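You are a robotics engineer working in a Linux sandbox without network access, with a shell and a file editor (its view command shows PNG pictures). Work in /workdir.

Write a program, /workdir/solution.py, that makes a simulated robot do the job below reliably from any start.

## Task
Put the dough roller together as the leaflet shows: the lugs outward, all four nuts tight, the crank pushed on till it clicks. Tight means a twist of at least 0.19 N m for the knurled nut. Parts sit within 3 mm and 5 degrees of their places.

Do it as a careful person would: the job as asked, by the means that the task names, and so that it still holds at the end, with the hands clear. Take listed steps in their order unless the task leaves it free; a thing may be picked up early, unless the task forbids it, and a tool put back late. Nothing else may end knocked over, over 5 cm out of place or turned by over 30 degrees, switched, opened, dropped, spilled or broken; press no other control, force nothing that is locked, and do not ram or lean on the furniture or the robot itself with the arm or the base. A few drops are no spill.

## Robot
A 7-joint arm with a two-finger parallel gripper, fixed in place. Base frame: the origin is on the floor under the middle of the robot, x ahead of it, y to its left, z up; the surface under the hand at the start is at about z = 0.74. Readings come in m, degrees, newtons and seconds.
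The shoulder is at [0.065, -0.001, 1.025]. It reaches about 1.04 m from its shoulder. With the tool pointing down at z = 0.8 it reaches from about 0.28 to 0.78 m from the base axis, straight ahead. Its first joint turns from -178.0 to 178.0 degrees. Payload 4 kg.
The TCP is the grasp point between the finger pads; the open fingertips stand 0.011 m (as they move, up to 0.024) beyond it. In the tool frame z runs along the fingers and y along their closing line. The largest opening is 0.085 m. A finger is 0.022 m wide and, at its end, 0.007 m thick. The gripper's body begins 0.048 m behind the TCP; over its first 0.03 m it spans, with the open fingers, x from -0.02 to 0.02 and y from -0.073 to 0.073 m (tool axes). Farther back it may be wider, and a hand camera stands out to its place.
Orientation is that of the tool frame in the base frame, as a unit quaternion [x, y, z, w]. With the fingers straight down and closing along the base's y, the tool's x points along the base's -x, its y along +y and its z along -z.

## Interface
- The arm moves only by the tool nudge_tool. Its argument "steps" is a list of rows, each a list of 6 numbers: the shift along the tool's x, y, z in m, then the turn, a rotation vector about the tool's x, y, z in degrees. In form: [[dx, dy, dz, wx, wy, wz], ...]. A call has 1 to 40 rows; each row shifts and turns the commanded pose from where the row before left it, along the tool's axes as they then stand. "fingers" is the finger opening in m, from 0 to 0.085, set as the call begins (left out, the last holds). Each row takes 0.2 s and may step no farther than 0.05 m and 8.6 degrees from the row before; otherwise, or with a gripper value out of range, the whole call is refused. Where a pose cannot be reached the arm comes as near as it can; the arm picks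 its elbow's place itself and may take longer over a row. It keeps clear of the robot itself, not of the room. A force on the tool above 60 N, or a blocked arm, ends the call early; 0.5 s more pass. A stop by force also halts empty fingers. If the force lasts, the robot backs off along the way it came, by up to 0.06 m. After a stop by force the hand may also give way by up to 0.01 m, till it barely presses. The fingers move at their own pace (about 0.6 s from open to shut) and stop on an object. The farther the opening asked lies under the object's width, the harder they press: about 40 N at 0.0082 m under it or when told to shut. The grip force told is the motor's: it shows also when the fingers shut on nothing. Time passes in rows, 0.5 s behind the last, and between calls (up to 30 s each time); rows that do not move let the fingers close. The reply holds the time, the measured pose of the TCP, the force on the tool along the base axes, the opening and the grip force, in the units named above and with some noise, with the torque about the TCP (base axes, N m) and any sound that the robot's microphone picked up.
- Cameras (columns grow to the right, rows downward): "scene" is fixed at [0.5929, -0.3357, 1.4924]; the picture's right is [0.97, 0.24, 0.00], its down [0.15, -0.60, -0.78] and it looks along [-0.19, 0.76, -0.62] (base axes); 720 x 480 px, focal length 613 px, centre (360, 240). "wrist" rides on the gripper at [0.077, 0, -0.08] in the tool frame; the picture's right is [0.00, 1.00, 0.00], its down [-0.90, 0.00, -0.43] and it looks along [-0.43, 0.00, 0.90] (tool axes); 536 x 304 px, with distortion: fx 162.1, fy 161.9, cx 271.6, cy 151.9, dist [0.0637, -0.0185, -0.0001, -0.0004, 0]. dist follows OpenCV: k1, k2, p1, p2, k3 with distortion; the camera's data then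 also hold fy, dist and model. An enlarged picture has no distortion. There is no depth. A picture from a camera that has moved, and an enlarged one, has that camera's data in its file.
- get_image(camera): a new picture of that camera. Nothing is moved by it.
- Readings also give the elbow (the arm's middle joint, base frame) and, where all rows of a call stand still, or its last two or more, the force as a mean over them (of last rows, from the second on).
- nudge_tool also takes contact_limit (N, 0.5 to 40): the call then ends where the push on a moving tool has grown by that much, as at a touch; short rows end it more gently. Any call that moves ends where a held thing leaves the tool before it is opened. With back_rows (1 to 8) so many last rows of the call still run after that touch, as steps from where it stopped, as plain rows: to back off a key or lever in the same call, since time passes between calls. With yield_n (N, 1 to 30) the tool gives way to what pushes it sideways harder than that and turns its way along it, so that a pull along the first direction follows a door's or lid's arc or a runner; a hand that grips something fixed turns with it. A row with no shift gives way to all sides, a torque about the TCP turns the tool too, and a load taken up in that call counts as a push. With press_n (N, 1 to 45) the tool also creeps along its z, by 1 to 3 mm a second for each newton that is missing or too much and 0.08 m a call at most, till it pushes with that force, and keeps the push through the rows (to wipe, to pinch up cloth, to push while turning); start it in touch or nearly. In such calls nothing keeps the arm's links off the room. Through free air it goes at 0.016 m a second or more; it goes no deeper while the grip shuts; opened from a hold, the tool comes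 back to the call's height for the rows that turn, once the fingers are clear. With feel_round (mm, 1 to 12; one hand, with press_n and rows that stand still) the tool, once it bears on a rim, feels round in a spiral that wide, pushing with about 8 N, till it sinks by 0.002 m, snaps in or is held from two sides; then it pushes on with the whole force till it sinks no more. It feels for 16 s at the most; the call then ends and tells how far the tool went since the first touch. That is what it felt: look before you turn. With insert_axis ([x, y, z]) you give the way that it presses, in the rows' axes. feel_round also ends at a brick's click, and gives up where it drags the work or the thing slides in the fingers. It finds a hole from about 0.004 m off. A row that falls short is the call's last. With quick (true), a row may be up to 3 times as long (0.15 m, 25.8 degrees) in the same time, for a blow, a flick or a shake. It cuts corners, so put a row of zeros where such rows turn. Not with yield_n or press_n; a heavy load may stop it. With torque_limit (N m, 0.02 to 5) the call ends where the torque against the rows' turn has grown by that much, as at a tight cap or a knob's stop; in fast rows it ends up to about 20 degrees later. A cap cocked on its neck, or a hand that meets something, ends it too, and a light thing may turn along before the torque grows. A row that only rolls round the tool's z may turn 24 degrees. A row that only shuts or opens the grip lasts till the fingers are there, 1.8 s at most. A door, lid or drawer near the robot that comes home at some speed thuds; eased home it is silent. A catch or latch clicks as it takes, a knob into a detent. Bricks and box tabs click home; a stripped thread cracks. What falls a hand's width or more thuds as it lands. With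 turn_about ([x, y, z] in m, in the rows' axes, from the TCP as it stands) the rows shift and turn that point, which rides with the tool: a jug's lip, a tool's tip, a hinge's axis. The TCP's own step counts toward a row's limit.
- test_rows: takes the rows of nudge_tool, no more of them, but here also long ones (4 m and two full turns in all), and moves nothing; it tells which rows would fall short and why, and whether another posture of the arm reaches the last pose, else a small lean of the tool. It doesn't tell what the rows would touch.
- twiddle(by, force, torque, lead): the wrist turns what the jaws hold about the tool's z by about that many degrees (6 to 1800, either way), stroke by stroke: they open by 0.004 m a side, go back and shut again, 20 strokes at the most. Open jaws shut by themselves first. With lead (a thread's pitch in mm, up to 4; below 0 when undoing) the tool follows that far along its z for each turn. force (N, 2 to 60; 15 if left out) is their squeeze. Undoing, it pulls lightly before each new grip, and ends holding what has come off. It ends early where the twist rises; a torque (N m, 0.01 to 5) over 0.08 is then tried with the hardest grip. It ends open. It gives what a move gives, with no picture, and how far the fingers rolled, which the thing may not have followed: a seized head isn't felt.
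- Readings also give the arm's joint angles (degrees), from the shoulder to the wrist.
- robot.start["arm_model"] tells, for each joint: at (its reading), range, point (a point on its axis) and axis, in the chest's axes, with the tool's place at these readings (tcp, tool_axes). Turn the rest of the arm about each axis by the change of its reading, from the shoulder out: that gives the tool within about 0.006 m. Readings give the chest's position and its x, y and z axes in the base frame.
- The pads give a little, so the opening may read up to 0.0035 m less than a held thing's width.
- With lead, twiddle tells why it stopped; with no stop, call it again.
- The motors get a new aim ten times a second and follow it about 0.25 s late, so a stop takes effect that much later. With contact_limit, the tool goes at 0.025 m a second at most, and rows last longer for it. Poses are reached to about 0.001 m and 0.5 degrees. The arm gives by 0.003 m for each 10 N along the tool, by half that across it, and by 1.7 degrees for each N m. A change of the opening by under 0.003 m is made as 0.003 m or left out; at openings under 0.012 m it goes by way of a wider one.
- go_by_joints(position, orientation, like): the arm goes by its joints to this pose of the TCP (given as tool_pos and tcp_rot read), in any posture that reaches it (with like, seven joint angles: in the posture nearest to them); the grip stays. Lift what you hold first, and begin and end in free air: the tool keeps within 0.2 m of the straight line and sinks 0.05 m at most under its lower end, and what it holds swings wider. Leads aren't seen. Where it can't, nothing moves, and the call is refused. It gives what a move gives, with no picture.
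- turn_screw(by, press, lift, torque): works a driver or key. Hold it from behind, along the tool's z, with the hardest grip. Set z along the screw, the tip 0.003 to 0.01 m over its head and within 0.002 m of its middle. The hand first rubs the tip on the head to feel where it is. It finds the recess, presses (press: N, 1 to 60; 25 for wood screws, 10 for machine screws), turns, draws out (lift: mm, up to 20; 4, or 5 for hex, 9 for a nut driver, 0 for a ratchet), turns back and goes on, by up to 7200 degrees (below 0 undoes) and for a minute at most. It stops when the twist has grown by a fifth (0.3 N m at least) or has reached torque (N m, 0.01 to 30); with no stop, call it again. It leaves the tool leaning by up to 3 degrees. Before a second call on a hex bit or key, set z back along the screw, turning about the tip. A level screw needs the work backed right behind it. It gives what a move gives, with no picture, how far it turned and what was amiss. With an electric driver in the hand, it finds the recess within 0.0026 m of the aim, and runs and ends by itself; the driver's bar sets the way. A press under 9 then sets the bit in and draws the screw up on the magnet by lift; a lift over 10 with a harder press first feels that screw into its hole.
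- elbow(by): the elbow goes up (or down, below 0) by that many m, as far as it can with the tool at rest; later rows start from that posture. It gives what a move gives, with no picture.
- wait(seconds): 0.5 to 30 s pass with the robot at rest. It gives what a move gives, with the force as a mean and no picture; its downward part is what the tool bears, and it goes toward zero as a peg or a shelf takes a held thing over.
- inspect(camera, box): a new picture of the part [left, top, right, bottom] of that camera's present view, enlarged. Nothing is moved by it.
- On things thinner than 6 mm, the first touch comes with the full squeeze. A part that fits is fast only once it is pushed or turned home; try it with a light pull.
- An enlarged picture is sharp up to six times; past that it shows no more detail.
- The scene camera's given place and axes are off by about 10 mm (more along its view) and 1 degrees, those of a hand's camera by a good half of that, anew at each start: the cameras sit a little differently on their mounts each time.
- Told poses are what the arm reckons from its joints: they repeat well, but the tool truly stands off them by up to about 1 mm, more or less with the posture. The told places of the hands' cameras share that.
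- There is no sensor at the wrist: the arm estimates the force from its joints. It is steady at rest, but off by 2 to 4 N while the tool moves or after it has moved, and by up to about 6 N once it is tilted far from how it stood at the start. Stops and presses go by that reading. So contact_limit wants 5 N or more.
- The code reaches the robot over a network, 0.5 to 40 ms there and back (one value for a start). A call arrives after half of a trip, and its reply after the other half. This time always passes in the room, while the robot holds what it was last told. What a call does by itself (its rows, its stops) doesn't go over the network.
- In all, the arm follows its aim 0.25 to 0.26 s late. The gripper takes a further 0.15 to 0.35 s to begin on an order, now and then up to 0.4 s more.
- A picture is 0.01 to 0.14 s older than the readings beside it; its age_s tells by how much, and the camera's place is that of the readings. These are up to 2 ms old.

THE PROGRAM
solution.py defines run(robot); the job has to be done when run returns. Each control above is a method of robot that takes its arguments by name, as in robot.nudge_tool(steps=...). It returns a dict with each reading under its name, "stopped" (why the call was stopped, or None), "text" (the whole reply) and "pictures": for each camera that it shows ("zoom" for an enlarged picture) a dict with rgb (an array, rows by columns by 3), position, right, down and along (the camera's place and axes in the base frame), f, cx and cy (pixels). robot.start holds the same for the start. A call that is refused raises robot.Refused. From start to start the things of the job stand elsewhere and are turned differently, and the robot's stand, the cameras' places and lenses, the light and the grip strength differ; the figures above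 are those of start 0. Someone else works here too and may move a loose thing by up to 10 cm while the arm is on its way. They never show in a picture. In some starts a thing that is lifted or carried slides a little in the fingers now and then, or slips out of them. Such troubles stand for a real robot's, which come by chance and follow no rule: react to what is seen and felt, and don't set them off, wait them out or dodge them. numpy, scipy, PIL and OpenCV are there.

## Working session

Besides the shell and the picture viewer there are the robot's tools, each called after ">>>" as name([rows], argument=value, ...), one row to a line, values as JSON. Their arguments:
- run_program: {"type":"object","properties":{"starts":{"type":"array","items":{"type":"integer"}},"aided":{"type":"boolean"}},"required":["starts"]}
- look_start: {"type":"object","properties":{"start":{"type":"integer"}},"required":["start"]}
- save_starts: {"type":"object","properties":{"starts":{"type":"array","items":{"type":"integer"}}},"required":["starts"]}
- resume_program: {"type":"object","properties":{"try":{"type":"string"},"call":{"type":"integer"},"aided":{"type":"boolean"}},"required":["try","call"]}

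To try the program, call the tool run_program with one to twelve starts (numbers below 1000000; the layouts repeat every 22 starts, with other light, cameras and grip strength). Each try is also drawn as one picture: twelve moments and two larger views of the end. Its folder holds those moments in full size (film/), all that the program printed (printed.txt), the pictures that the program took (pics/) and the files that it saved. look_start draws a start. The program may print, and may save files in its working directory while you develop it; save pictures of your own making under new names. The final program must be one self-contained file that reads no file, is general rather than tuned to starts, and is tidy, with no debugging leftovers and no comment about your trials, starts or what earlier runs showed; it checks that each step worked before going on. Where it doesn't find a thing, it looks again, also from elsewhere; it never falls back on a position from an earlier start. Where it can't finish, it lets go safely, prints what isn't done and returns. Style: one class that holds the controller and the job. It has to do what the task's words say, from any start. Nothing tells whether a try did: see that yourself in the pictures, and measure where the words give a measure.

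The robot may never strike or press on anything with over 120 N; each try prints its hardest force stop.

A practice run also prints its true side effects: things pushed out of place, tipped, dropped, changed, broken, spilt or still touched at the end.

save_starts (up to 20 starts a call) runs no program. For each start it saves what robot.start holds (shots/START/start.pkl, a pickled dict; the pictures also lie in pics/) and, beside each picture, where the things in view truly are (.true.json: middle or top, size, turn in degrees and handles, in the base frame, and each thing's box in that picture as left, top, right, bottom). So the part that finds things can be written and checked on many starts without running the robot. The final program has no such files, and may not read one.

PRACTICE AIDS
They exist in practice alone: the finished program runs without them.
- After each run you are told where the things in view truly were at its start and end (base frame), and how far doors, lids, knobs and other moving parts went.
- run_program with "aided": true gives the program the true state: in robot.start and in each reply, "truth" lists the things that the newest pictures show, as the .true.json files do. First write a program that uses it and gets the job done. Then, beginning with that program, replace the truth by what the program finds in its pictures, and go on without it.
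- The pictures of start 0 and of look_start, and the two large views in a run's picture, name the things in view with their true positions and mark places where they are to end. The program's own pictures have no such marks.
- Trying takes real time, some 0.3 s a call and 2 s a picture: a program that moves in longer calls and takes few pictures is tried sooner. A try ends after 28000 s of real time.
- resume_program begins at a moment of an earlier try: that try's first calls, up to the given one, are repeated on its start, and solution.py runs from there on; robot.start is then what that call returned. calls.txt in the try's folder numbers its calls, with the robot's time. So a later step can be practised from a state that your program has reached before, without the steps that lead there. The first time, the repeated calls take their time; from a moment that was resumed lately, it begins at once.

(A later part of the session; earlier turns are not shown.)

```bash
cd /workdir; wc -l src/*.py dev/hooks.py; cat src/a_head.py src/b_geom.py src/c_models.py
```

```text
   18 src/a_head.py
  195 src/b_geom.py
  128 src/c_models.py
  306 src/d_vision.py
  163 src/e_plan.py
  631 src/f_job.py
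  107 dev/hooks.py
 1548 total
"""Puts the dough roller together as its leaflet shows.

Every thing is modelled as a few convex solids. The models serve three ends: their edges are fitted
to the pictures of the hand camera, they hide one another in those pictures, and they keep the hand
clear of the room. Lengths are in metres unless marked mm; poses are 4 x 4 matrices.
"""
from functools import lru_cache
from itertools import product
from types import SimpleNamespace as Record

import cv2
import numpy as np
from scipy.spatial import ConvexHull
from scipy.spatial.transform import Rotation

MM = 0.001
UP = np.array([0.0, 0.0, 1.0])
COLOURS = ("green", "red", "brass", "pale", "black", "wood")


# ---------------------------------------------------------------- poses

def shift(x=0.0, y=0.0, z=0.0):
    pose = np.eye(4)
    pose[:3, 3] = x, y, z
    return pose


def turn(axis, degrees):
    i, j = {"x": (1, 2), "y": (2, 0), "z": (0, 1)}[axis]
    c, s = np.cos(np.radians(degrees)), np.sin(np.radians(degrees))
    pose = np.eye(4)
    pose[i, i], pose[i, j], pose[j, i], pose[j, j] = c, -s, s, c
    return pose


def twist(vector):
    """The pose of a shift and a rotation vector (radians)."""
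    pose = shift(*vector[:3])
    pose[:3, :3] = cv2.Rodrigues(np.array(vector[3:], float))[0]
    return pose


def inverse(pose):
    back = np.eye(4)
    back[:3, :3] = pose[:3, :3].T
    back[:3, 3] = -pose[:3, :3].T @ pose[:3, 3]
    return back


def carry(pose, points):
    return np.asarray(points, float) @ pose[:3, :3].T + pose[:3, 3]


def rotation_vector(matrix):
    return Rotation.from_matrix(matrix[:3, :3]).as_rotvec()


def gap(a, b):
    """How far two poses lie apart: (metres, degrees)."""
    return (np.linalg.norm(a[:3, 3] - b[:3, 3]),
            np.degrees(np.linalg.norm(rotation_vector(a[:3, :3].T @ b[:3, :3]))))


def wrap(degrees):
    return (degrees + 180.0) % 360.0 - 180.0


def heading(vector):
    return np.degrees(np.arctan2(vector[1], vector[0]))


def angle_between(a, b):
    return np.degrees(np.arccos(np.clip(np.dot(a, b), -1, 1)))


def unit(vector):
    return np.asarray(vector, float) / np.linalg.norm(vector)


def between(a, b, step, degrees=6.0):
    """Poses in even steps from a (left out) to b."""
    distance, angle = gap(a, b)
    count = int(max(1, np.ceil(distance / step), np.ceil(angle / degrees)))
    vector = rotation_vector(b[:3, :3] @ a[:3, :3].T)
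    poses = [twist(np.r_[0, 0, 0, vector * k / count]) @ a for k in range(1, count + 1)]
    for k, pose in enumerate(poses, 1):
        pose[:3, 3] = a[:3, 3] + (b[:3, 3] - a[:3, 3]) * k / count
    return poses


# ---------------------------------------------------------------- solids (given in mm)

def box(xs, ys, zs, bevel=0.0):
    corners = np.array(list(product(sorted(xs), sorted(ys), sorted(zs))), float)
    if not bevel:
        return corners
    inward = np.sign(corners.mean(0) - corners) * bevel
    return np.vstack([corners + inward * (1 - np.eye(3)[axis]) for axis in range(3)])


def lathe(profile, axis, at=(0.0, 0.0), sides=32):
    """A turned solid; profile holds (place along the axis, radius)."""
    angle = (np.arange(sides) + 0.5) * 2 * np.pi / sides
    grow = 3 / (2 + np.cos(np.pi / sides))
    points = np.vstack([np.c_[np.full(sides, float(along)), at[0] + grow * radius * np.cos(angle),
                              at[1] + grow * radius * np.sin(angle)] for along, radius in profile])
    return points if axis == "x" else points[:, [1, 2, 0]]


def slab(outline, xs):
    """An outline in y and z, drawn out along x."""
    return np.array([(x, y, z) for x in xs for y, z in outline], float)


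def rim(x, y, z, radius, up):
    """The edge of a round hole in a level face."""
    angle = np.linspace(0, 2 * np.pi, 17)
    points = np.c_[x + radius * np.cos(angle), y + radius * np.sin(angle), np.full(17, z)]
    points[:, :2] += (points[:, :2] - (x, y)) * 0.02
    return [(a, b, (0, 0, up)) for a, b in zip(points, points[1:])]


def facets(points):
    """The planes of a convex solid, and its edges with the normals of their two faces."""
    hull = ConvexHull(points)
    planes = hull.equations
    edges = []
    for i, (corners, others) in enumerate(zip(hull.simplices, hull.neighbors)):
        for k, j in enumerate(others):
            if i < j and planes[i, :3] @ planes[j, :3] < 0.99999:
                a, b = points[np.delete(corners, k)]
                edges.append((a, b, planes[i, :3], planes[j, :3]))
    return planes[np.unique(planes.round(6), axis=0, return_index=True)[1]], edges


def make_shape(solids, colours=("black",), lines=(), hollow=None, spacing=1.5, inset=1.2):
    """A shape from convex solids; the last colour named goes for the remaining ones.

    lines are further edges on its faces; hollow tells which points are cut away; inset is how far
    inside its outline it shows its own colour.
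    """
    planes, rows = [], []
    found = [facets(np.asarray(points, float) * MM) for points in solids]
    drawn = [(np.array(a) * MM, np.array(b) * MM, np.array(n, float), np.array(n, float))
             for a, b, n in lines]
    for owner, (faces, edges) in enumerate(found + [(None, drawn)]):
        if faces is not None:
            planes.append(faces)
        for a, b, first, second in edges:
            length = np.linalg.norm(b - a)
            count = max(1, round(length / (spacing * MM)))
            kind = 2 if faces is None else int(first @ second < 0.68)
            rest = np.r_[(b - a) / length, first, second, kind, owner, length / count]
            rows += [np.r_[a + (b - a) * (k + 0.5) / count, rest] for k in range(count)]
    rows = np.array(rows)
    shape = Record(planes=np.vstack(planes), corners=[np.asarray(p, float) * MM for p in solids],
                   first=np.cumsum([0] + [len(p) for p in planes[:-1]]), inset=inset * MM)
    buried = distances(shape, rows[:, :3]) < 0.02 * MM
    buried &= rows[:, 13:14] != np.arange(len(solids))
    keep = ~buried.any(1)
    if hollow:
        keep &= ~hollow(rows[:, :3] / MM)
    rows = rows[keep | (rows[:, 12] == 2)]
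    shape.points, shape.tangents = rows[:, :3], rows[:, 3:6]
    shape.left, shape.right = rows[:, 6:9], rows[:, 9:12]
    shape.sharp, shape.lengths = rows[:, 12] > 0, rows[:, 14]
    shape.tints = [colours[min(k, len(colours) - 1)] for k in range(len(solids) + 1)]
    shape.colours = np.array([COLOURS.index(name) for name in shape.tints])[rows[:, 13].astype(int)]
    shape.vertices = corners = np.vstack(shape.corners)
    shape.low, shape.high = corners.min(0), corners.max(0)
    shape.middle = (shape.low + shape.high) / 2
    shape.radius = np.linalg.norm(corners - shape.middle, axis=1).max()
    probes = np.vstack([corners, shape.points])
    shape.probes = probes[np.unique((probes / (3 * MM)).round(), axis=0, return_index=True)[1]]
    return shape


def distances(shape, points):
    """For each point and solid, how far the point lies outside of the solid's planes."""
    return np.maximum.reduceat(points @ shape.planes[:, :3].T + shape.planes[:, 3], shape.first, 1)


def hidden(shape, points, eye):
    """Which points the shape hides from the eye (all in the shape's frame)."""
    start = points @ shape.planes[:, :3].T + shape.planes[:, 3] + 0.05 * MM
    slope = shape.planes[:, :3] @ eye + shape.planes[:, 3] + 0.05 * MM - start
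    slope[slope == 0] = 1e-12
    cross = -start / slope
    enter = np.maximum.reduceat(np.where(slope < 0, cross, 0.0), shape.first, 1)
    leave = np.minimum.reduceat(np.where(slope > 0, cross, 1.0), shape.first, 1)
    return (np.maximum(enter, 0) < np.minimum(leave, 1)).any(1)


def lowest(shape, pose):
    return (shape.vertices @ pose[2, :3]).min() + pose[2, 3]


def clearance(shape, pose, others, enough=0.02):
    """The least distance between a shape and other (shape, pose) pairs, up to enough."""
    least = enough
    for other, place in others:
        relative = inverse(place) @ pose
        if np.linalg.norm(carry(relative, shape.middle) - other.middle) > shape.radius + other.radius + least:
            continue
        for points, solid in ((carry(relative, shape.probes), other),
                              (carry(inverse(relative), other.probes), shape)):
            points = points[((points > solid.low - least) & (points < solid.high + least)).all(1)]
            if len(points):
                least = min(least, distances(solid, points).min())
        if least <= 0:
            break
    return least


# ---------------------------------------------------------------- the things (mm)
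# The frame's x runs along the rollers toward the crank, its y from the low board to the high one.
# A block's x points to its lug. Rollers and the crank have their origin on the shaft's axis.

CHEEK, STUD, POST_TOP, STUD_TOP = 97.0, 29.0, 156.0, 182.0
SHAFT_END, BORE = 148.0, 16.0
BLOCKS = {"bush": (20.0, 0.6, 12.8), "spacer": (46.0, 17.0, 29.0), "pressure block": (20.0, 7.0, 19.4)}
ROLLERS = {"driving roller": SHAFT_END, "idle roller": 110.0}
COLOUR_OF = {"bush": "brass", "spacer": "pale", "pressure block": "red", "bridge": "green", "nut": "black",
             "crank": "green", "driving roller": "pale", "idle roller": "pale"}
CRADLE_AXIS, CRADLE_LANE = 34.0, 45.0


def frame_shape():
    solids = [slab([(31.3, 105.2), (113.6, 125.7), (115.0, 119.9), (32.7, 99.4)], (-88.8, 88.8)),
              slab([(-68.0, 36.7), (-27.4, 65.2), (-24.0, 60.3), (-64.6, 31.8)], (-88.8, 88.8))]
    solids += [lathe([(POST_TOP - 0.1, 3), (STUD_TOP - 1.6, 3), (STUD_TOP - 0.1, 1.9)], "z", at, 12)
               for at in product((-CHEEK, CHEEK), (-STUD, STUD))]
    solids.append(box((-111.8, 111.8), (-59.8, 59.8), (0, 9.8), 1.0))
    for side in (-1, 1):
        xs = side * CHEEK + np.array([-7.95, 7.95])
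        solids.append(box(xs, (-39.9, 39.9), (9.8, 70.1), 0.6))
        solids += [box(xs, (end * 12.45, end * 39.9), (70.1, POST_TOP - 0.1), 0.6) for end in (-1, 1)]
    return make_shape(solids, ["wood"] * 2 + ["pale"] * 4 + ["green"], spacing=2.5)


def block_shape(kind):
    height, lug_low, lug_high = BLOCKS[kind]
    solids = [box((8.5, 13.25), (-18, 18), (0, height)), box((-13.25, -8.5), (-18, 18), (0, height)),
              box((-8.5, 8.5), (-12, 12), (0, height)),
              box((13.25, 31), (-7.45, 7.45), (lug_low, lug_high), 0.8)]
    grooves = {"bush": [(height, 1)], "spacer": [(height, 1), (0, -1)], "pressure block": [(0, -1)]}[kind]
    lines = [((-13.25, y, z), (13.25, y, z), (0, 0, up)) for z, up in grooves for y in (-6.33, 6.33)]
    for (z, up), x in product(grooves, (-13.25, 13.25)):
        arc = [(x, 6.33 * np.cos(a), z - up * 6.33 * np.sin(a)) for a in np.linspace(0, np.pi, 9)]
        lines += [(a, b, (np.sign(x), 0, 0)) for a, b in zip(arc, arc[1:])]

    def hollow(points):
        return np.any([np.hypot(points[:, 1], points[:, 2] - z) < 6.4 for z, _ in grooves], axis=0)

    return make_shape(solids, [COLOUR_OF[kind]], lines, hollow, 1.0)


def roller_solids(end, phase):
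    tooth = slab([(-3.0, 20), (3.0, 20), (1.3, 25.3), (-1.3, 25.3)], (-82.5, -70.8))
    return [lathe([(-69.2, 22), (69.2, 22)], "x", sides=40), lathe([(69.2, 11), (82, 11)], "x", sides=24),
            lathe([(82, 6), (end - 1.5, 6), (end - 0.2, 4.8)], "x", sides=16),
            lathe([(-110, 4.8), (-108.7, 6), (-82.5, 6)], "x", sides=16),
            lathe([(-82.5, 20.6), (-70.8, 20.6)], "x", sides=16)
            ] + [carry(turn("x", 22.5 * k + phase), tooth) for k in range(16)]


def cradle_shape():
    solids = [box((-104, 104), (-72, 72), (0, 6))]
    for side in (-1, 1):
        xs = side * 90, side * 104
        solids.append(box(xs, (-75, 75), (6, 28), 0.7))
        solids += [box(xs, (y + way * 7, y + way * 15), (28, 37), 0.7) for y in (-45, 45) for way in (-1, 1)]
    return make_shape(solids, ["wood"], spacing=2.5)


def bridge_shape():
    bends = np.radians(np.arange(0, 91, 22.5))
    outline = [(sx * (5.9 + 5.1 * np.cos(a)), sy * (36.9 + 5.1 * np.sin(a)))
               for sx in (-1, 1) for sy in (-1, 1) for a in bends]
    holes = [line for y in (-STUD, STUD) for z, up in ((0, -1), (12, 1)) for line in rim(0, y, z, 3.4, up)]
    return make_shape([[(x, y, z) for x, y in outline for z in (0, 12)]], ["green"], holes, spacing=1.0)


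def nut_shape():
    return make_shape([lathe([(4.8, 13.1), (16, 13.1)], "z"), lathe([(0, 7), (4.8, 7)], "z", sides=24)],
                      ["black"], rim(0, 0, 16, 3.3, 1) + rim(0, 0, 0, 3.3, -1), spacing=1.0)


def crank_shape():
    return make_shape([lathe([(0, 12.05), (25.8, 12.05)], "x"), box((17.6, 25.7), (0, 71.8), (-6.2, 6.2), 1.0),
                       lathe([(25.7, 7.9), (31.5, 12.05), (81, 12.05), (86.8, 7.9)], "x", (65.8, 0))],
                      ["green", "green", "wood"], spacing=1.2)


def leaflet_shape():
    sheet = carry(turn("x", 60), box((-210, 210), (0, 297), (0, 3)))
    return make_shape([sheet], ["pale"], spacing=5.0)


@lru_cache(None)
def shape_of(kind):
    if kind in BLOCKS:
        return block_shape(kind)
    if kind in ROLLERS:
        return make_shape(roller_solids(ROLLERS[kind], 11.25 * (kind == "idle roller")),
                          ["pale"] * 4 + ["black"], spacing=2.0, inset=6.0)
    return {"frame": frame_shape, "cradle": cradle_shape, "bridge": bridge_shape, "nut": nut_shape,
            "crank": crank_shape, "leaflet": leaflet_shape}[kind]()


def finger_rise(opening):
    """How far the fingers move forward as they close to this opening (mm)."""
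    return np.sqrt(57.5 ** 2 - (37 - (85 - opening) / 2) ** 2) - 44.0


@lru_cache(None)
def hand_shape(opening, whole=True):
    """The fingers at this opening (mm) in the tool's frame; whole adds body, cameras and wrist."""
    half, rise = opening / 2, finger_rise(opening)
    swing = np.radians(40.1) - np.arcsin((half - 5.5) / 57.5)
    knee = np.array([30.6, -83.5]) + 31.8 * np.array([np.cos(swing - 0.13), np.sin(swing - 0.13)])
    heel, joint = np.array([half + 25.7, rise - 40]), np.array([half + 7.7, rise - 33.5])

    def link(a, b, radius, width):
        ring = radius * np.array([(np.cos(t), np.sin(t)) for t in np.arange(8) * np.pi / 4])
        return slab(np.vstack([a + ring, b + ring]), (-width, width))

    finger = [box((-11, 11), (half, half + 7.5), (rise - 26.5, rise + 11)),
              slab([(half + 7.5, rise), (half + 12.5, rise - 3), (half + 2, rise - 27), (half + 4, rise - 39),
                    heel + (-2, -6), heel + (6, -1), heel + (4, 5)], (-8, 8)),
              link(joint, np.array([13.2, -77.5]), 6, 19.5), link(heel, knee, 6.5, 13.5),
              link(knee, np.array([30.6, -83.5]), 6.5, 8)]
    solids = finger + [points * (1, -1, 1) for points in finger]
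    solids.append(np.vstack([box((-18, 18), (-19, 19), (-63, -64)), lathe([(-85, 37.5), (-105, 38)], "z", sides=12)]))
    if whole:
        solids += [lathe([(-105, 38), (-150, 39)], "z", sides=12), lathe([(-150, 42), (-260, 46)], "z", sides=12),
                   box((-58, -36), (-20, 20), (-133, -88)), box((36, 74), (-47, 47), (-166, -132)),
                   box((36, 70), (-8, 8), (-115, -95)),
                   carry(shift(77, 0, -80) @ turn("y", -25.4), box((-16, 16), (-16, 16), (-28, 2)))]
    return make_shape(solids, spacing=3.0)
```

```bash
cd /workdir; cat src/d_vision.py src/e_plan.py
```

```text
# ---------------------------------------------------------------- pictures

def make_view(picture):
    """A picture without distortion, with its camera's told pose."""
    rgb = np.asarray(picture["rgb"], np.uint8)
    f, cx, cy = picture["f"], picture["cx"] - 0.5, picture["cy"] - 0.5
    if picture.get("dist") is not None:
        lens = np.array([[f, 0, cx], [0, picture.get("fy", f), cy], [0, 0, 1]])
        ideal = np.array([[f, 0, cx], [0, f, cy], [0, 0, 1]])
        rgb = cv2.undistort(rgb, lens, np.array(picture["dist"], float), None, ideal)
    told = shift(*picture["position"])
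    u, _, v = np.linalg.svd(np.column_stack([picture["right"], picture["down"], picture["along"]]))
    told[:3, :3] = u @ v
    lab = cv2.cvtColor(rgb.astype(np.float32) / 255, cv2.COLOR_RGB2Lab)
    return Record(rgb=rgb, lab=cv2.GaussianBlur(lab, (0, 0), 0.7) * np.float32([1, 1.5, 1.5]), f=f,
                  centre=np.array([cx, cy]), size=np.array(rgb.shape[1::-1]), told=told, pose=told,
                  blockers=[], hand=None, table=None, colours=None)


def ramp(values, low, high):
    return np.clip((values - low) / (high - low), 0, 1)


def paint(view, table=None):
    """Gives each pixel its share of each of COLOURS, judged against the table's colour."""
    logs = np.log(cv2.GaussianBlur(view.rgb.astype(np.float32), (0, 0), 0.8) + 8)
    tone = np.dstack([logs[..., 0] - logs[..., 1], logs[..., 2] - logs[..., 1], logs[..., 1]])
    expected, slack = ((0.09, -0.23), 0.13) if table is None else (table[:2], 0.05)
    tan = (np.abs(tone[..., :2] - expected) < slack).all(2)
    if tan.mean() > 0.08:
        table = np.median(tone[tan], axis=0)
    view.table = np.array([0.09, -0.23, 4.9]) if table is None else table
    warm, blue, light = np.moveaxis(tone - view.table.astype(np.float32), 2, 0)
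    green = ramp(-warm, 0.17, 0.35)
    red = ramp(warm, 0.35, 0.6) * ramp(blue, -0.3, -0.1)
    plain = (1 - green) * (1 - red)
    brass = ramp(-blue - 0.8 * warm, 0.15, 0.35) * plain
    grey = ramp(blue, 0.05, 0.12) * plain
    wood = ramp(warm, 0.06, 0.13) * ramp(-blue, 0.03, 0.12) * plain * (1 - brass)
    view.colours = np.dstack([green, red, brass, grey * ramp(light, -0.8, -0.5),
                              grey * ramp(-light, 0.3, 0.55), wood])
    view.bare = (np.abs(warm) < 0.07) & (np.abs(blue) < 0.08)
    return view


def project(view, points):
    """Pixels of points given in the camera's frame."""
    return view.centre + view.f * points[..., :2] / np.maximum(points[..., 2:], 0.005)


def cast(view, pixels, height):
    """Where the rays through these pixels meet the level plane at that height."""
    pixels = np.asarray(pixels, float)
    rays = np.concatenate([(pixels - view.centre) / view.f, np.ones(pixels.shape[:-1] + (1,))], -1)
    rays = rays @ view.pose[:3, :3].T
    return view.pose[:3, 3] + rays * (height - view.pose[2, 3]) / np.minimum(rays[..., 2:], -1e-3)


def visible_edges(shape, pose, view, most=400, border=3, blocked=True):
    """The shape's edge points that show in the view, with their pixels and edge normals."""
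    relative = inverse(view.pose) @ pose
    eye = inverse(relative)[:3, 3]
    sight = eye - shape.points
    sight /= np.linalg.norm(sight, axis=1, keepdims=True)
    left, right = (shape.left * sight).sum(1), (shape.right * sight).sum(1)
    outline = (left > 0) != (right > 0)
    seen = carry(relative, shape.points)
    pixels = project(view, seen)
    along = project(view, seen + shape.tangents @ relative[:3, :3].T * 1e-4) - pixels
    length = np.linalg.norm(along, axis=1) * 1e4
    keep = outline | (shape.sharp & (np.minimum(left, right) > 0.12))
    keep &= (seen[:, 2] > 0.02) & (pixels > border).all(1) & (pixels < view.size - 1 - border).all(1)
    keep &= length * seen[:, 2] > 0.25 * view.f
    index = np.flatnonzero(keep)
    if len(index):
        run = np.cumsum(length[index] * shape.lengths[index])
        index = index[np.unique((run / max(2.0, run[-1] / (1.5 * most))).astype(int), return_index=True)[1]]
        index = index[~hidden(shape, shape.points[index], eye)]
    for other, place in view.blockers if blocked else ():
        if len(index):
            back = inverse(place)
            index = index[~hidden(other, carry(back @ pose, shape.points[index]), carry(back, view.pose[:3, 3]))]
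    normals = along[index, ::-1] * (1, -1) * 1e4 / length[index, None]
    outward = (shape.left[index] + shape.right[index]) @ relative[:3, :3].T
    normals[((project(view, seen[index] + outward * 1e-4) - pixels[index]) * normals).sum(1) < 0] *= -1
    return Record(points=shape.points[index], pixels=pixels[index], normals=normals,
                  outline=outline[index], scale=view.f / seen[index, 2], index=index)


def sample(image, pixels):
    return cv2.remap(image, pixels.astype(np.float32), None, cv2.INTER_LINEAR, borderMode=cv2.BORDER_REPLICATE)


def edge_peaks(view, edges, reach, count=3):
    """The strongest colour steps along each edge normal: offsets in pixels, and strengths."""
    steps = np.arange(-reach - 2, reach + 3)
    line = edges.pixels[:, None] + steps[None, :, None] * edges.normals[:, None]
    side = (edges.normals[:, ::-1] * (1.2, -1.2))[:, None]
    colours = sum(sample(view.lab, line + k * side) for k in (-1, 0, 1)) / 3
    slope = np.linalg.norm(colours[:, 2:] - colours[:, :-2], axis=2)
    before, at, after = slope[:, :-2], slope[:, 1:-1], slope[:, 2:]
    peaks = np.where((at >= before) & (at > after), at, 0.0)
    offsets = steps[2:-2] + 0.5 * (before - after) / np.minimum(before - 2 * at + after, -1e-6)
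    best = np.argsort(-peaks, axis=1)[:, :count]
    return np.take_along_axis(offsets, best, 1), np.take_along_axis(peaks, best, 1)


def fit_edges(shape, views, place, spread, reaches, start=None, most=400):
    """Finds the numbers x for which the shape's edges meet those of the pictures.

    place(x, view) gives the poses of the shape and of the camera; spread is how far each number is
    expected to lie from zero; reaches are the search widths of the rounds. Also gives the share of
    the edge points that found an edge, and the count of edge points.
    """
    spread = np.asarray(spread, float)
    x = np.zeros(len(spread)) if start is None else np.array(start, float)

    def across(numbers, view, edges):
        pose, camera = place(numbers, view)
        pixels = project(view, carry(inverse(camera) @ pose, edges.points))
        return ((pixels - edges.pixels) * edges.normals).sum(1)

    share, total = 0.0, 0
    for reach in reaches:
        matches = []
        for view in views:
            pose, view.pose = place(x, view)
            edges = visible_edges(shape, pose, view, most)
            if len(edges.points) >= 6:
                pixels = int(np.clip(np.ceil(reach * np.median(edges.scale)), 2, 45))
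                matches.append((view, edges, pixels, *edge_peaks(view, edges, pixels)))
        if not matches:
            return x, 0.0, 0
        slopes = [np.column_stack([across(x + step, view, edges) for step in np.diag(spread * 1e-3)]) * 1e3
                  for view, edges, *_ in matches]
        move = np.zeros(len(x))
        for narrowing in (0.7, 0.5, 0.35, 0.25):
            normal, pull, met = np.eye(len(x)), -(x / spread + move), []
            for (view, edges, pixels, offsets, strengths), slope in zip(matches, slopes):
                misses = offsets - (slope @ move)[:, None]
                trust = strengths ** 2 / (strengths ** 2 + 36)
                weights = trust / (1 + (misses / max(0.7, pixels * narrowing)) ** 2) ** 2
                pick = np.arange(len(misses)), (weights * np.sqrt(strengths)).argmax(1)
                weight = weights[pick] * np.where(edges.outline, 1.0, 0.5)
                normal += slope.T @ (slope * weight[:, None])
                pull += slope.T @ (weight * misses[pick])
                near = np.abs(misses) < np.maximum(1.2, 0.35 * MM * edges.scale)[:, None]
                met.append((trust * near).max(1))
            move += np.linalg.solve(normal, pull)
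        x = x + move * spread
        met = np.concatenate(met)
        share, total = met.mean(), len(met)
    for view in views:
        view.pose = place(x, view)[1]
    return x, share, total


def colour_match(shape, pose, view):
    """How well the shape's outline has its own colour inside and another outside (0 to 1)."""
    edges = visible_edges(shape, pose, view, 200)
    if edges.outline.sum() < 6:
        return 0.0
    step = (np.maximum(1.5, shape.inset * edges.scale)[:, None] * edges.normals)[edges.outline]
    own = shape.colours[edges.index][edges.outline]
    inside, outside = (view.colours[(*np.clip(edges.pixels[edges.outline] + way * step, 0, view.size - 1)
                                     .round().astype(int).T[::-1], own)] for way in (-1, 1))
    return float(np.mean(inside * (1 - 0.7 * outside)))


def slide_templates(shape, view, poses, radius, grain):
    """Slides the shape, in each of these poses, over the picture; gives (score, pose) best first."""
    depth = carry(inverse(view.pose) @ poses[0], shape.middle)[2]
    if depth < 0.03:
        return []
    zoom = min(1.0, depth / view.f / grain)
    lab = cv2.resize(view.lab, None, fx=zoom, fy=zoom, interpolation=cv2.INTER_AREA)
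    colours = [cv2.resize(layer, lab.shape[1::-1], interpolation=cv2.INTER_AREA) for layer in cv2.split(view.colours)]
    dx, dy = (cv2.Sobel(lab, cv2.CV_32F, *order, scale=0.25) for order in ((1, 0), (0, 1)))
    maps = []
    for angle in np.arange(8) * np.pi / 8:
        along = np.linalg.norm(dx * np.cos(angle) + dy * np.sin(angle), axis=2)
        beside = np.linalg.norm(dy * np.cos(angle) - dx * np.sin(angle), axis=2)
        step = np.maximum(along - beside, 0)
        maps.append(cv2.GaussianBlur(step / (step + 8), (0, 0), 0.8))
    reach = int(np.ceil(radius * view.f * zoom / depth))
    maps = np.pad(np.array(maps + colours).astype(np.float32),
                  ((0, 0), (reach + 4,) * 2, (reach + 4,) * 2))
    windows = np.lib.stride_tricks.sliding_window_view(maps, (2 * reach + 1,) * 2, axis=(1, 2))

    def total(layers, pixels):
        columns, rows = (pixels + 4).round().astype(int).T
        return windows[layers, rows, columns].sum(0)

    found = []
    for pose in poses:
        edges = visible_edges(shape, pose, view, 90)
        rim_points = edges.outline
        if rim_points.sum() < 10:
            continue
        pixels = (edges.pixels + 0.5) * zoom - 0.5
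        ways = np.round(np.arctan2(edges.normals[:, 1], edges.normals[:, 0]) * 8 / np.pi).astype(int) % 8
        own, step = 8 + shape.colours[edges.index][rim_points], 1.5 * edges.normals[rim_points]
        score = total(ways, pixels) / (len(ways) + 10) + 0.6 * (
            total(own, pixels[rim_points] - step) - 0.7 * total(own, pixels[rim_points] + step)) / (len(own) + 10)
        row, column = np.unravel_index(score.argmax(), score.shape)
        middle = carry(pose, shape.middle)
        pixel = project(view, carry(inverse(view.pose), middle)) + (np.array([column, row]) - reach) / zoom
        found.append((score.max(), shift(*cast(view, pixel, middle[2]) - middle) @ pose))
    return sorted(found, key=lambda entry: -entry[0])


def fit_lying(shape, pose, views, reaches, lift=0.0005, tip=1e-5):
    """Fits a shape that lies on something level; gives its pose and a mark from 0 to 1."""
    middle = shift(*carry(pose, shape.middle))

    def place(x, view):
        return middle @ twist(x) @ inverse(middle) @ pose, view.pose

    x, share, count = fit_edges(shape, views, place, [0.005, 0.005, lift, tip, tip, 0.1], reaches)
    pose = place(x, views[0])[0]
    colour = np.mean([colour_match(shape, pose, view) for view in views])
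    return pose, float(np.sqrt(share * colour) * count / (count + 10))


def locate(shape, view, poses, radius, grain=0.001, tries=3):
    """The best fit of a lying shape within radius of any of these poses: (pose, mark)."""
    best, tried = (None, 0.0), []
    for _, pose in slide_templates(shape, view, poses, radius, grain):
        if all(gap(pose, other)[1] > 20 or gap(pose, other)[0] > 8 * grain for other in tried):
            tried.append(pose)
            fit = fit_lying(shape, pose, [view], np.array([3, 2, 1, 0.7]) * grain)
            best = max(best, fit, key=lambda entry: entry[1])
            if len(tried) == tries:
                break
    return best


def evidence(shape, pose, view, mark):
    """Weighs a fit's mark by the length of the edges that show, so that shapes can be compared."""
    edges = visible_edges(shape, pose, view, 10000)
    return (mark - 0.3) * np.maximum(shape.lengths[edges.index], 2 / edges.scale).sum()


def colour_at(view, points, colours, but=None):
    """The share of these colours at these points; None if the picture has no clear sight of them all."""
    seen = carry(inverse(view.pose), points)
    pixels = project(view, seen)
    if seen[:, 2].min() < 0.05 or (np.abs(pixels / view.size - 0.5) > 0.48).any():
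        return None
    for other, place in view.blockers:
        back = inverse(place)
        if place is not but and hidden(other, carry(back, points), carry(back, view.pose[:3, 3])).any():
            return None
    columns, rows = pixels.round().astype(int).T
    return sum(view.colours[rows, columns, COLOURS.index(colour)].mean() for colour in colours)


def is_missing(shape, pose, view):
    """Whether the picture has a clear sight of a part's place, and lacks the part's colour there."""
    corners = carry(pose, shape.corners[0])
    middle = corners.mean(0)
    share = colour_at(view, middle + (corners - middle) * 0.5, shape.tints[:1], pose)
    return share is not None and share < 0.12 and np.linalg.norm(middle - view.pose[:3, 3]) < 0.6


def roller_kind(pose, view):
    """Tells the rollers apart by the long shaft end; None if its place is out of sight."""
    points = np.array([(x, y, 0) for x in range(116, 146, 3) for y in (-2, 0, 2)]) * MM
    share = colour_at(view, carry(pose, points), ("pale", "black"))
    return None if share is None else "driving roller" if share > 0.4 else "idle roller"


def cover(view, shape, pose, tints=COLOURS):
    """The pixels that a shape's solids of these colours cover, and a rim round them."""
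    mask = np.zeros(view.size[::-1], np.uint8)
    for corners, tint in zip(shape.corners, shape.tints):
        seen = carry(inverse(view.pose) @ pose, corners)
        if tint in tints and (seen[:, 2] > 0.005).any():
            cv2.fillConvexPoly(mask, cv2.convexHull(np.clip(project(view, seen), -1e4, 1e4).round().astype(np.int32)), 1)
    return cv2.dilate(mask, np.ones((5, 5), np.uint8)) > 0


def blobs(view, colour, height, whole=True):
    """Unexplained patches of a colour on the table, as (middle at that height, area), the largest first.

    whole leaves out those that run into the hand or out of the picture.
    """
    mask = view.colours[..., COLOURS.index(colour)] > 0.5
    for shape, pose in view.blockers:
        mask &= ~cover(view, shape, pose, set(COLOURS) - {"green", "wood"} | {colour})
    mask = cv2.morphologyEx(mask.astype(np.uint8), cv2.MORPH_CLOSE, np.ones((3, 3), np.uint8))
    _, labels, stats, centres = cv2.connectedComponentsWithStats(mask)
    edge = np.pad(np.zeros(view.size[::-1] - 4, bool), 2, constant_values=True)
    if view.hand:
        edge |= cv2.dilate(cover(view, *view.hand).astype(np.uint8), np.ones((5, 5), np.uint8)) > 0
    cut = set(labels[edge]) if whole else ()
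    found = []
    for label, ((left, top, wide, high, area), centre) in enumerate(zip(stats, centres)):
        if label and label not in cut and area >= 8:
            middle = cast(view, centre, height)
            ray = np.linalg.norm(middle - view.pose[:3, 3])
            if ray < 2.5 and view.bare[max(0, top - 20):top + high + 20, max(0, left - 20):left + wide + 20].mean() > 0.1:
                found.append((middle, area * carry(inverse(view.pose), middle)[2] ** 3 / ray / view.f ** 2))
    return sorted(found, key=lambda entry: -entry[1])


# ---------------------------------------------------------------- the arm

def measure_arm(start):
    model = start["arm_model"]
    points = np.array(model["point"] + [model["tcp"]]) + start["chest position"]
    upper, fore, hand = np.linalg.norm(np.diff(points[1::2], axis=0), axis=1)
    limits = np.array(model["range"]) + np.array([8, 6, 6, 6, 6, 5, 12])[:, None] * (1, -1)
    return Record(shoulder=np.r_[points[0, :2], points[1, 2]], upper=upper, fore=fore, hand=hand, limits=limits)


def posture(arm, tool):
    """The joint angles that reach a tool pose with the elbow up, or None."""
    way = tool[:3, 3] - arm.hand * tool[:3, 2] - arm.shoulder
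    span = np.linalg.norm(way)
    cosine = (span ** 2 - arm.upper ** 2 - arm.fore ** 2) / (2 * arm.upper * arm.fore)
    if abs(cosine) >= 1 or np.hypot(*way[:2]) < 0.19:
        return None
    bend = np.arccos(cosine)
    pitch = np.arccos(way[2] / span) - np.arctan2(arm.fore * np.sin(bend), arm.upper + arm.fore * cosine)
    swing, pitch, bend = heading(way), np.degrees(pitch), np.degrees(bend)
    rest = (turn("z", swing) @ turn("y", pitch + bend))[:3, :3].T @ tool[:3, :3]
    side, fold, roll = heading(rest[:, 2]), angle_between(rest[:, 2], UP), heading(rest[2] * (1, -1, 0))
    if abs(side) > 90:
        side, fold, roll = side + 180, -fold, roll + 180
    joints = wrap(np.array([swing, pitch, 0, bend, -side, fold, -roll]))
    return joints if ((joints > arm.limits[:, 0]) & (joints < arm.limits[:, 1])).all() else None


def tool_at(arm, joints):
    pose = shift(*arm.shoulder)
    for (twist_by, fold_by), length in zip(np.reshape(joints[:6], (3, 2)) * [(1, 1), (-1, 1), (-1, 1)],
                                           (arm.upper, arm.fore, arm.hand)):
        pose = pose @ turn("z", twist_by) @ turn("y", fold_by) @ shift(z=length)
    return pose @ turn("z", 180 - joints[6])


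def strain(arm, tool):
    """How awkward a tool pose is for the arm; infinite out of reach."""
    joints = posture(arm, tool)
    if joints is None:
        return np.inf
    return (0.15 * angle_between(tool[:3, 2], -UP) + 0.03 * abs(joints[6]) + 0.6 * max(0, 35 - joints[3])
            + 0.4 * max(0, 20 - abs(joints[5])))


def link_points(arm, tool, joints):
    """Points along the middle of the wrist and the forearm."""
    wrist = tool[:3, 3] - arm.hand * tool[:3, 2]
    elbow = arm.shoulder + arm.upper * (turn("z", joints[0]) @ turn("y", joints[1]))[:3, 2]
    return np.vstack([wrist + 0.03 * tool[:3, 2], np.linspace(wrist, elbow, 10)])


def way_up(arm, tool, legs, top):
    """Tool poses along these legs and then up to the height top, keeping within reach; or None."""
    poses = [tool]
    for leg in legs:
        poses.append(shift(*leg) @ poses[-1])
    if any(posture(arm, pose) is None for pose in poses):
        return None
    while poses[-1][2, 3] < top - MM:
        raised = shift(z=min(0.03, top - poses[-1][2, 3])) @ poses[-1]
        outward = unit((raised[:3, 3] - arm.hand * raised[:3, 2] - arm.shoulder) * (1, 1, 0))
        for step in np.r_[0:-0.05:-0.004, 0.004:0.03:0.004]:
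            joints = posture(arm, shift(*outward * step) @ raised)
            if joints is not None and joints[3] > 20:
                break
        else:
            return None
        poses.append(shift(*outward * step) @ raised)
    return poses


def room_along(arm, poses, bodies, obstacles, enough):
    """The least distance of the forearm and of bodies that ride on the tool from the obstacles."""
    least = enough
    for tool in [poses[0]] + [pose for a, b in zip(poses, poses[1:]) for pose in between(a, b, 0.008)]:
        for shape, pose in bodies:
            least = clearance(shape, tool @ pose, obstacles, least)
        if least <= 0:
            return least
    for tool in poses:
        points = link_points(arm, tool, posture(arm, tool))
        for shape, pose in obstacles:
            if shape.radius > 0.15:
                least = min(least, distances(shape, carry(inverse(pose), points)).min() - 0.05)
    return least


# ---------------------------------------------------------------- grips, seats and rests

def grip_lines(kind):
    """Where a part can be pinched: (middle and closing line as a pose's origin and y, width in mm,
    how far the fingertips go past the middle in mm, cost, whether the part can be fitted so)."""
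    def at(x, y, z):
        return shift(x * MM, y * MM, z * MM)

    along_x, along_z = turn("z", 90), turn("x", 90)
    if kind in BLOCKS:
        height, lug_low, lug_high = BLOCKS[kind]
        lug = (lug_low + lug_high) / 2
        return [(at(8.9, 0, lug) @ along_x, 44.2, 6, 0, True), (at(27.2, 0, lug), 14.9, 4.5, 14, True),
                (at(0, 0, height / 2), 36, 6, 8, False), (at(0, 0, height / 2) @ along_z, height, 6, 8, False)]
    if kind in ROLLERS:
        return [(at(-2, 0, 0) @ turn("x", spin), 44, 6.5, 0, True) for spin in np.arange(0, 180, 5.625)]
    if kind == "nut":
        return [(at(0, 0, 10.4) @ turn("z", spin), 26.2, 4.3, 0, True) for spin in range(0, 180, 15)]
    if kind == "bridge":
        return [(at(0, y, 6) @ along_x, 22, 1.5, abs(y) / 6, True) for y in (0, -24, 24)] + [
            (at(0, 0, 6) @ along_z, 12, 4.5, 0, False)]
    return [(at(2, 0, 0), 24.1, 7, 0, True), (at(21.6, 33, 0) @ along_x, 8.1, 5, 5, False),
            (at(45, 65.8, 0), 24.1, 7, 10, False)]


def grips_for(kind, pose, table):
    """The grips on a lying part that keep the fingertips off the table; pose is the tool's in the part."""
    found = []
    for (line, width, beyond, cost, fits), flip, pitch in product(grip_lines(kind), (0, 180), range(0, 360, 5)):
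        tool = pose @ line @ turn("x", flip) @ turn("y", pitch)
        if tool[2, 2] > -0.42 or (abs(tool[2, 1]) > 0.2 and kind not in ROLLERS):
            continue
        tool = tool @ shift(z=(beyond - 11 - finger_rise(width)) * MM)
        up = unit(UP - tool[2, 1] * tool[:3, 1])
        rise = max(0, table + 2 * MM - lowest(hand_shape(round(width)), tool)) / up[2]
        if rise > 9 * MM:
            continue
        held = inverse(pose) @ shift(*up * rise) @ tool
        skew = angle_between(held[:3, 2], -UP) if kind == "nut" else 0
        unseen = max(0, -carry(inverse(held), shape_of(kind).middle)[0])
        found.append(Record(pose=held, width=width, cost=cost + (rise + 0.8 * unseen) / MM, fits=fits and skew < 11, skew=skew))
    return found


def seats_for(kind):
    """For each part of a kind its seat in the frame, and its way in (backward from the seat, in mm)."""
    sides = [shift(-CHEEK * MM) @ turn("z", 180), shift(CHEEK * MM)]
    if kind == "nut":
        return [(side @ shift(0, y * MM, 0.168), (0, 0, 18)) for side in sides for y in (-STUD, STUD)]
    if kind == "crank":
        return [(shift((SHAFT_END - BORE) * MM, 0, 0.090), (BORE + 4, 0, 0))]
    height, entry = {"bush": (70, 90), "driving roller": (90, 78), "spacer": (90, 70), "idle roller": (136, 32),
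                     "pressure block": (136, 24), "bridge": (POST_TOP, 30)}[kind]
    return [(side @ shift(z=height * MM), (0, 0, entry)) for side in ([np.eye(4)] if kind in ROLLERS else sides)]


def twins(kind):
    """The turns of a part in its seat that come to the same."""
    axis, step = {"nut": ("z", 15), "bridge": ("z", 180), "crank": ("x", 10), "driving roller": ("x", 22.5),
                  "idle roller": ("x", 22.5)}.get(kind, ("z", 360))
    return [turn(axis, angle) for angle in np.arange(0, 360, step)]


def rests(kind):
    """The ways in which a part can lie on the table, the upright one first."""
    if kind in BLOCKS:
        turns = [np.eye(4), turn("x", 90), turn("x", -90), turn("y", -90), turn("x", 180)]
    elif kind in ROLLERS:
        turns = [turn("y", 1.3)]
    else:
        turns = [turn("x", angle) for angle in {"nut": (0, 90, 180), "bridge": (0, 90), "crank": (0, 180)}[kind]]
    shape = shape_of(kind)
    return [shift(*-carry(pose, shape.middle)[:2], -lowest(shape, pose)) @ pose for pose in turns]
```

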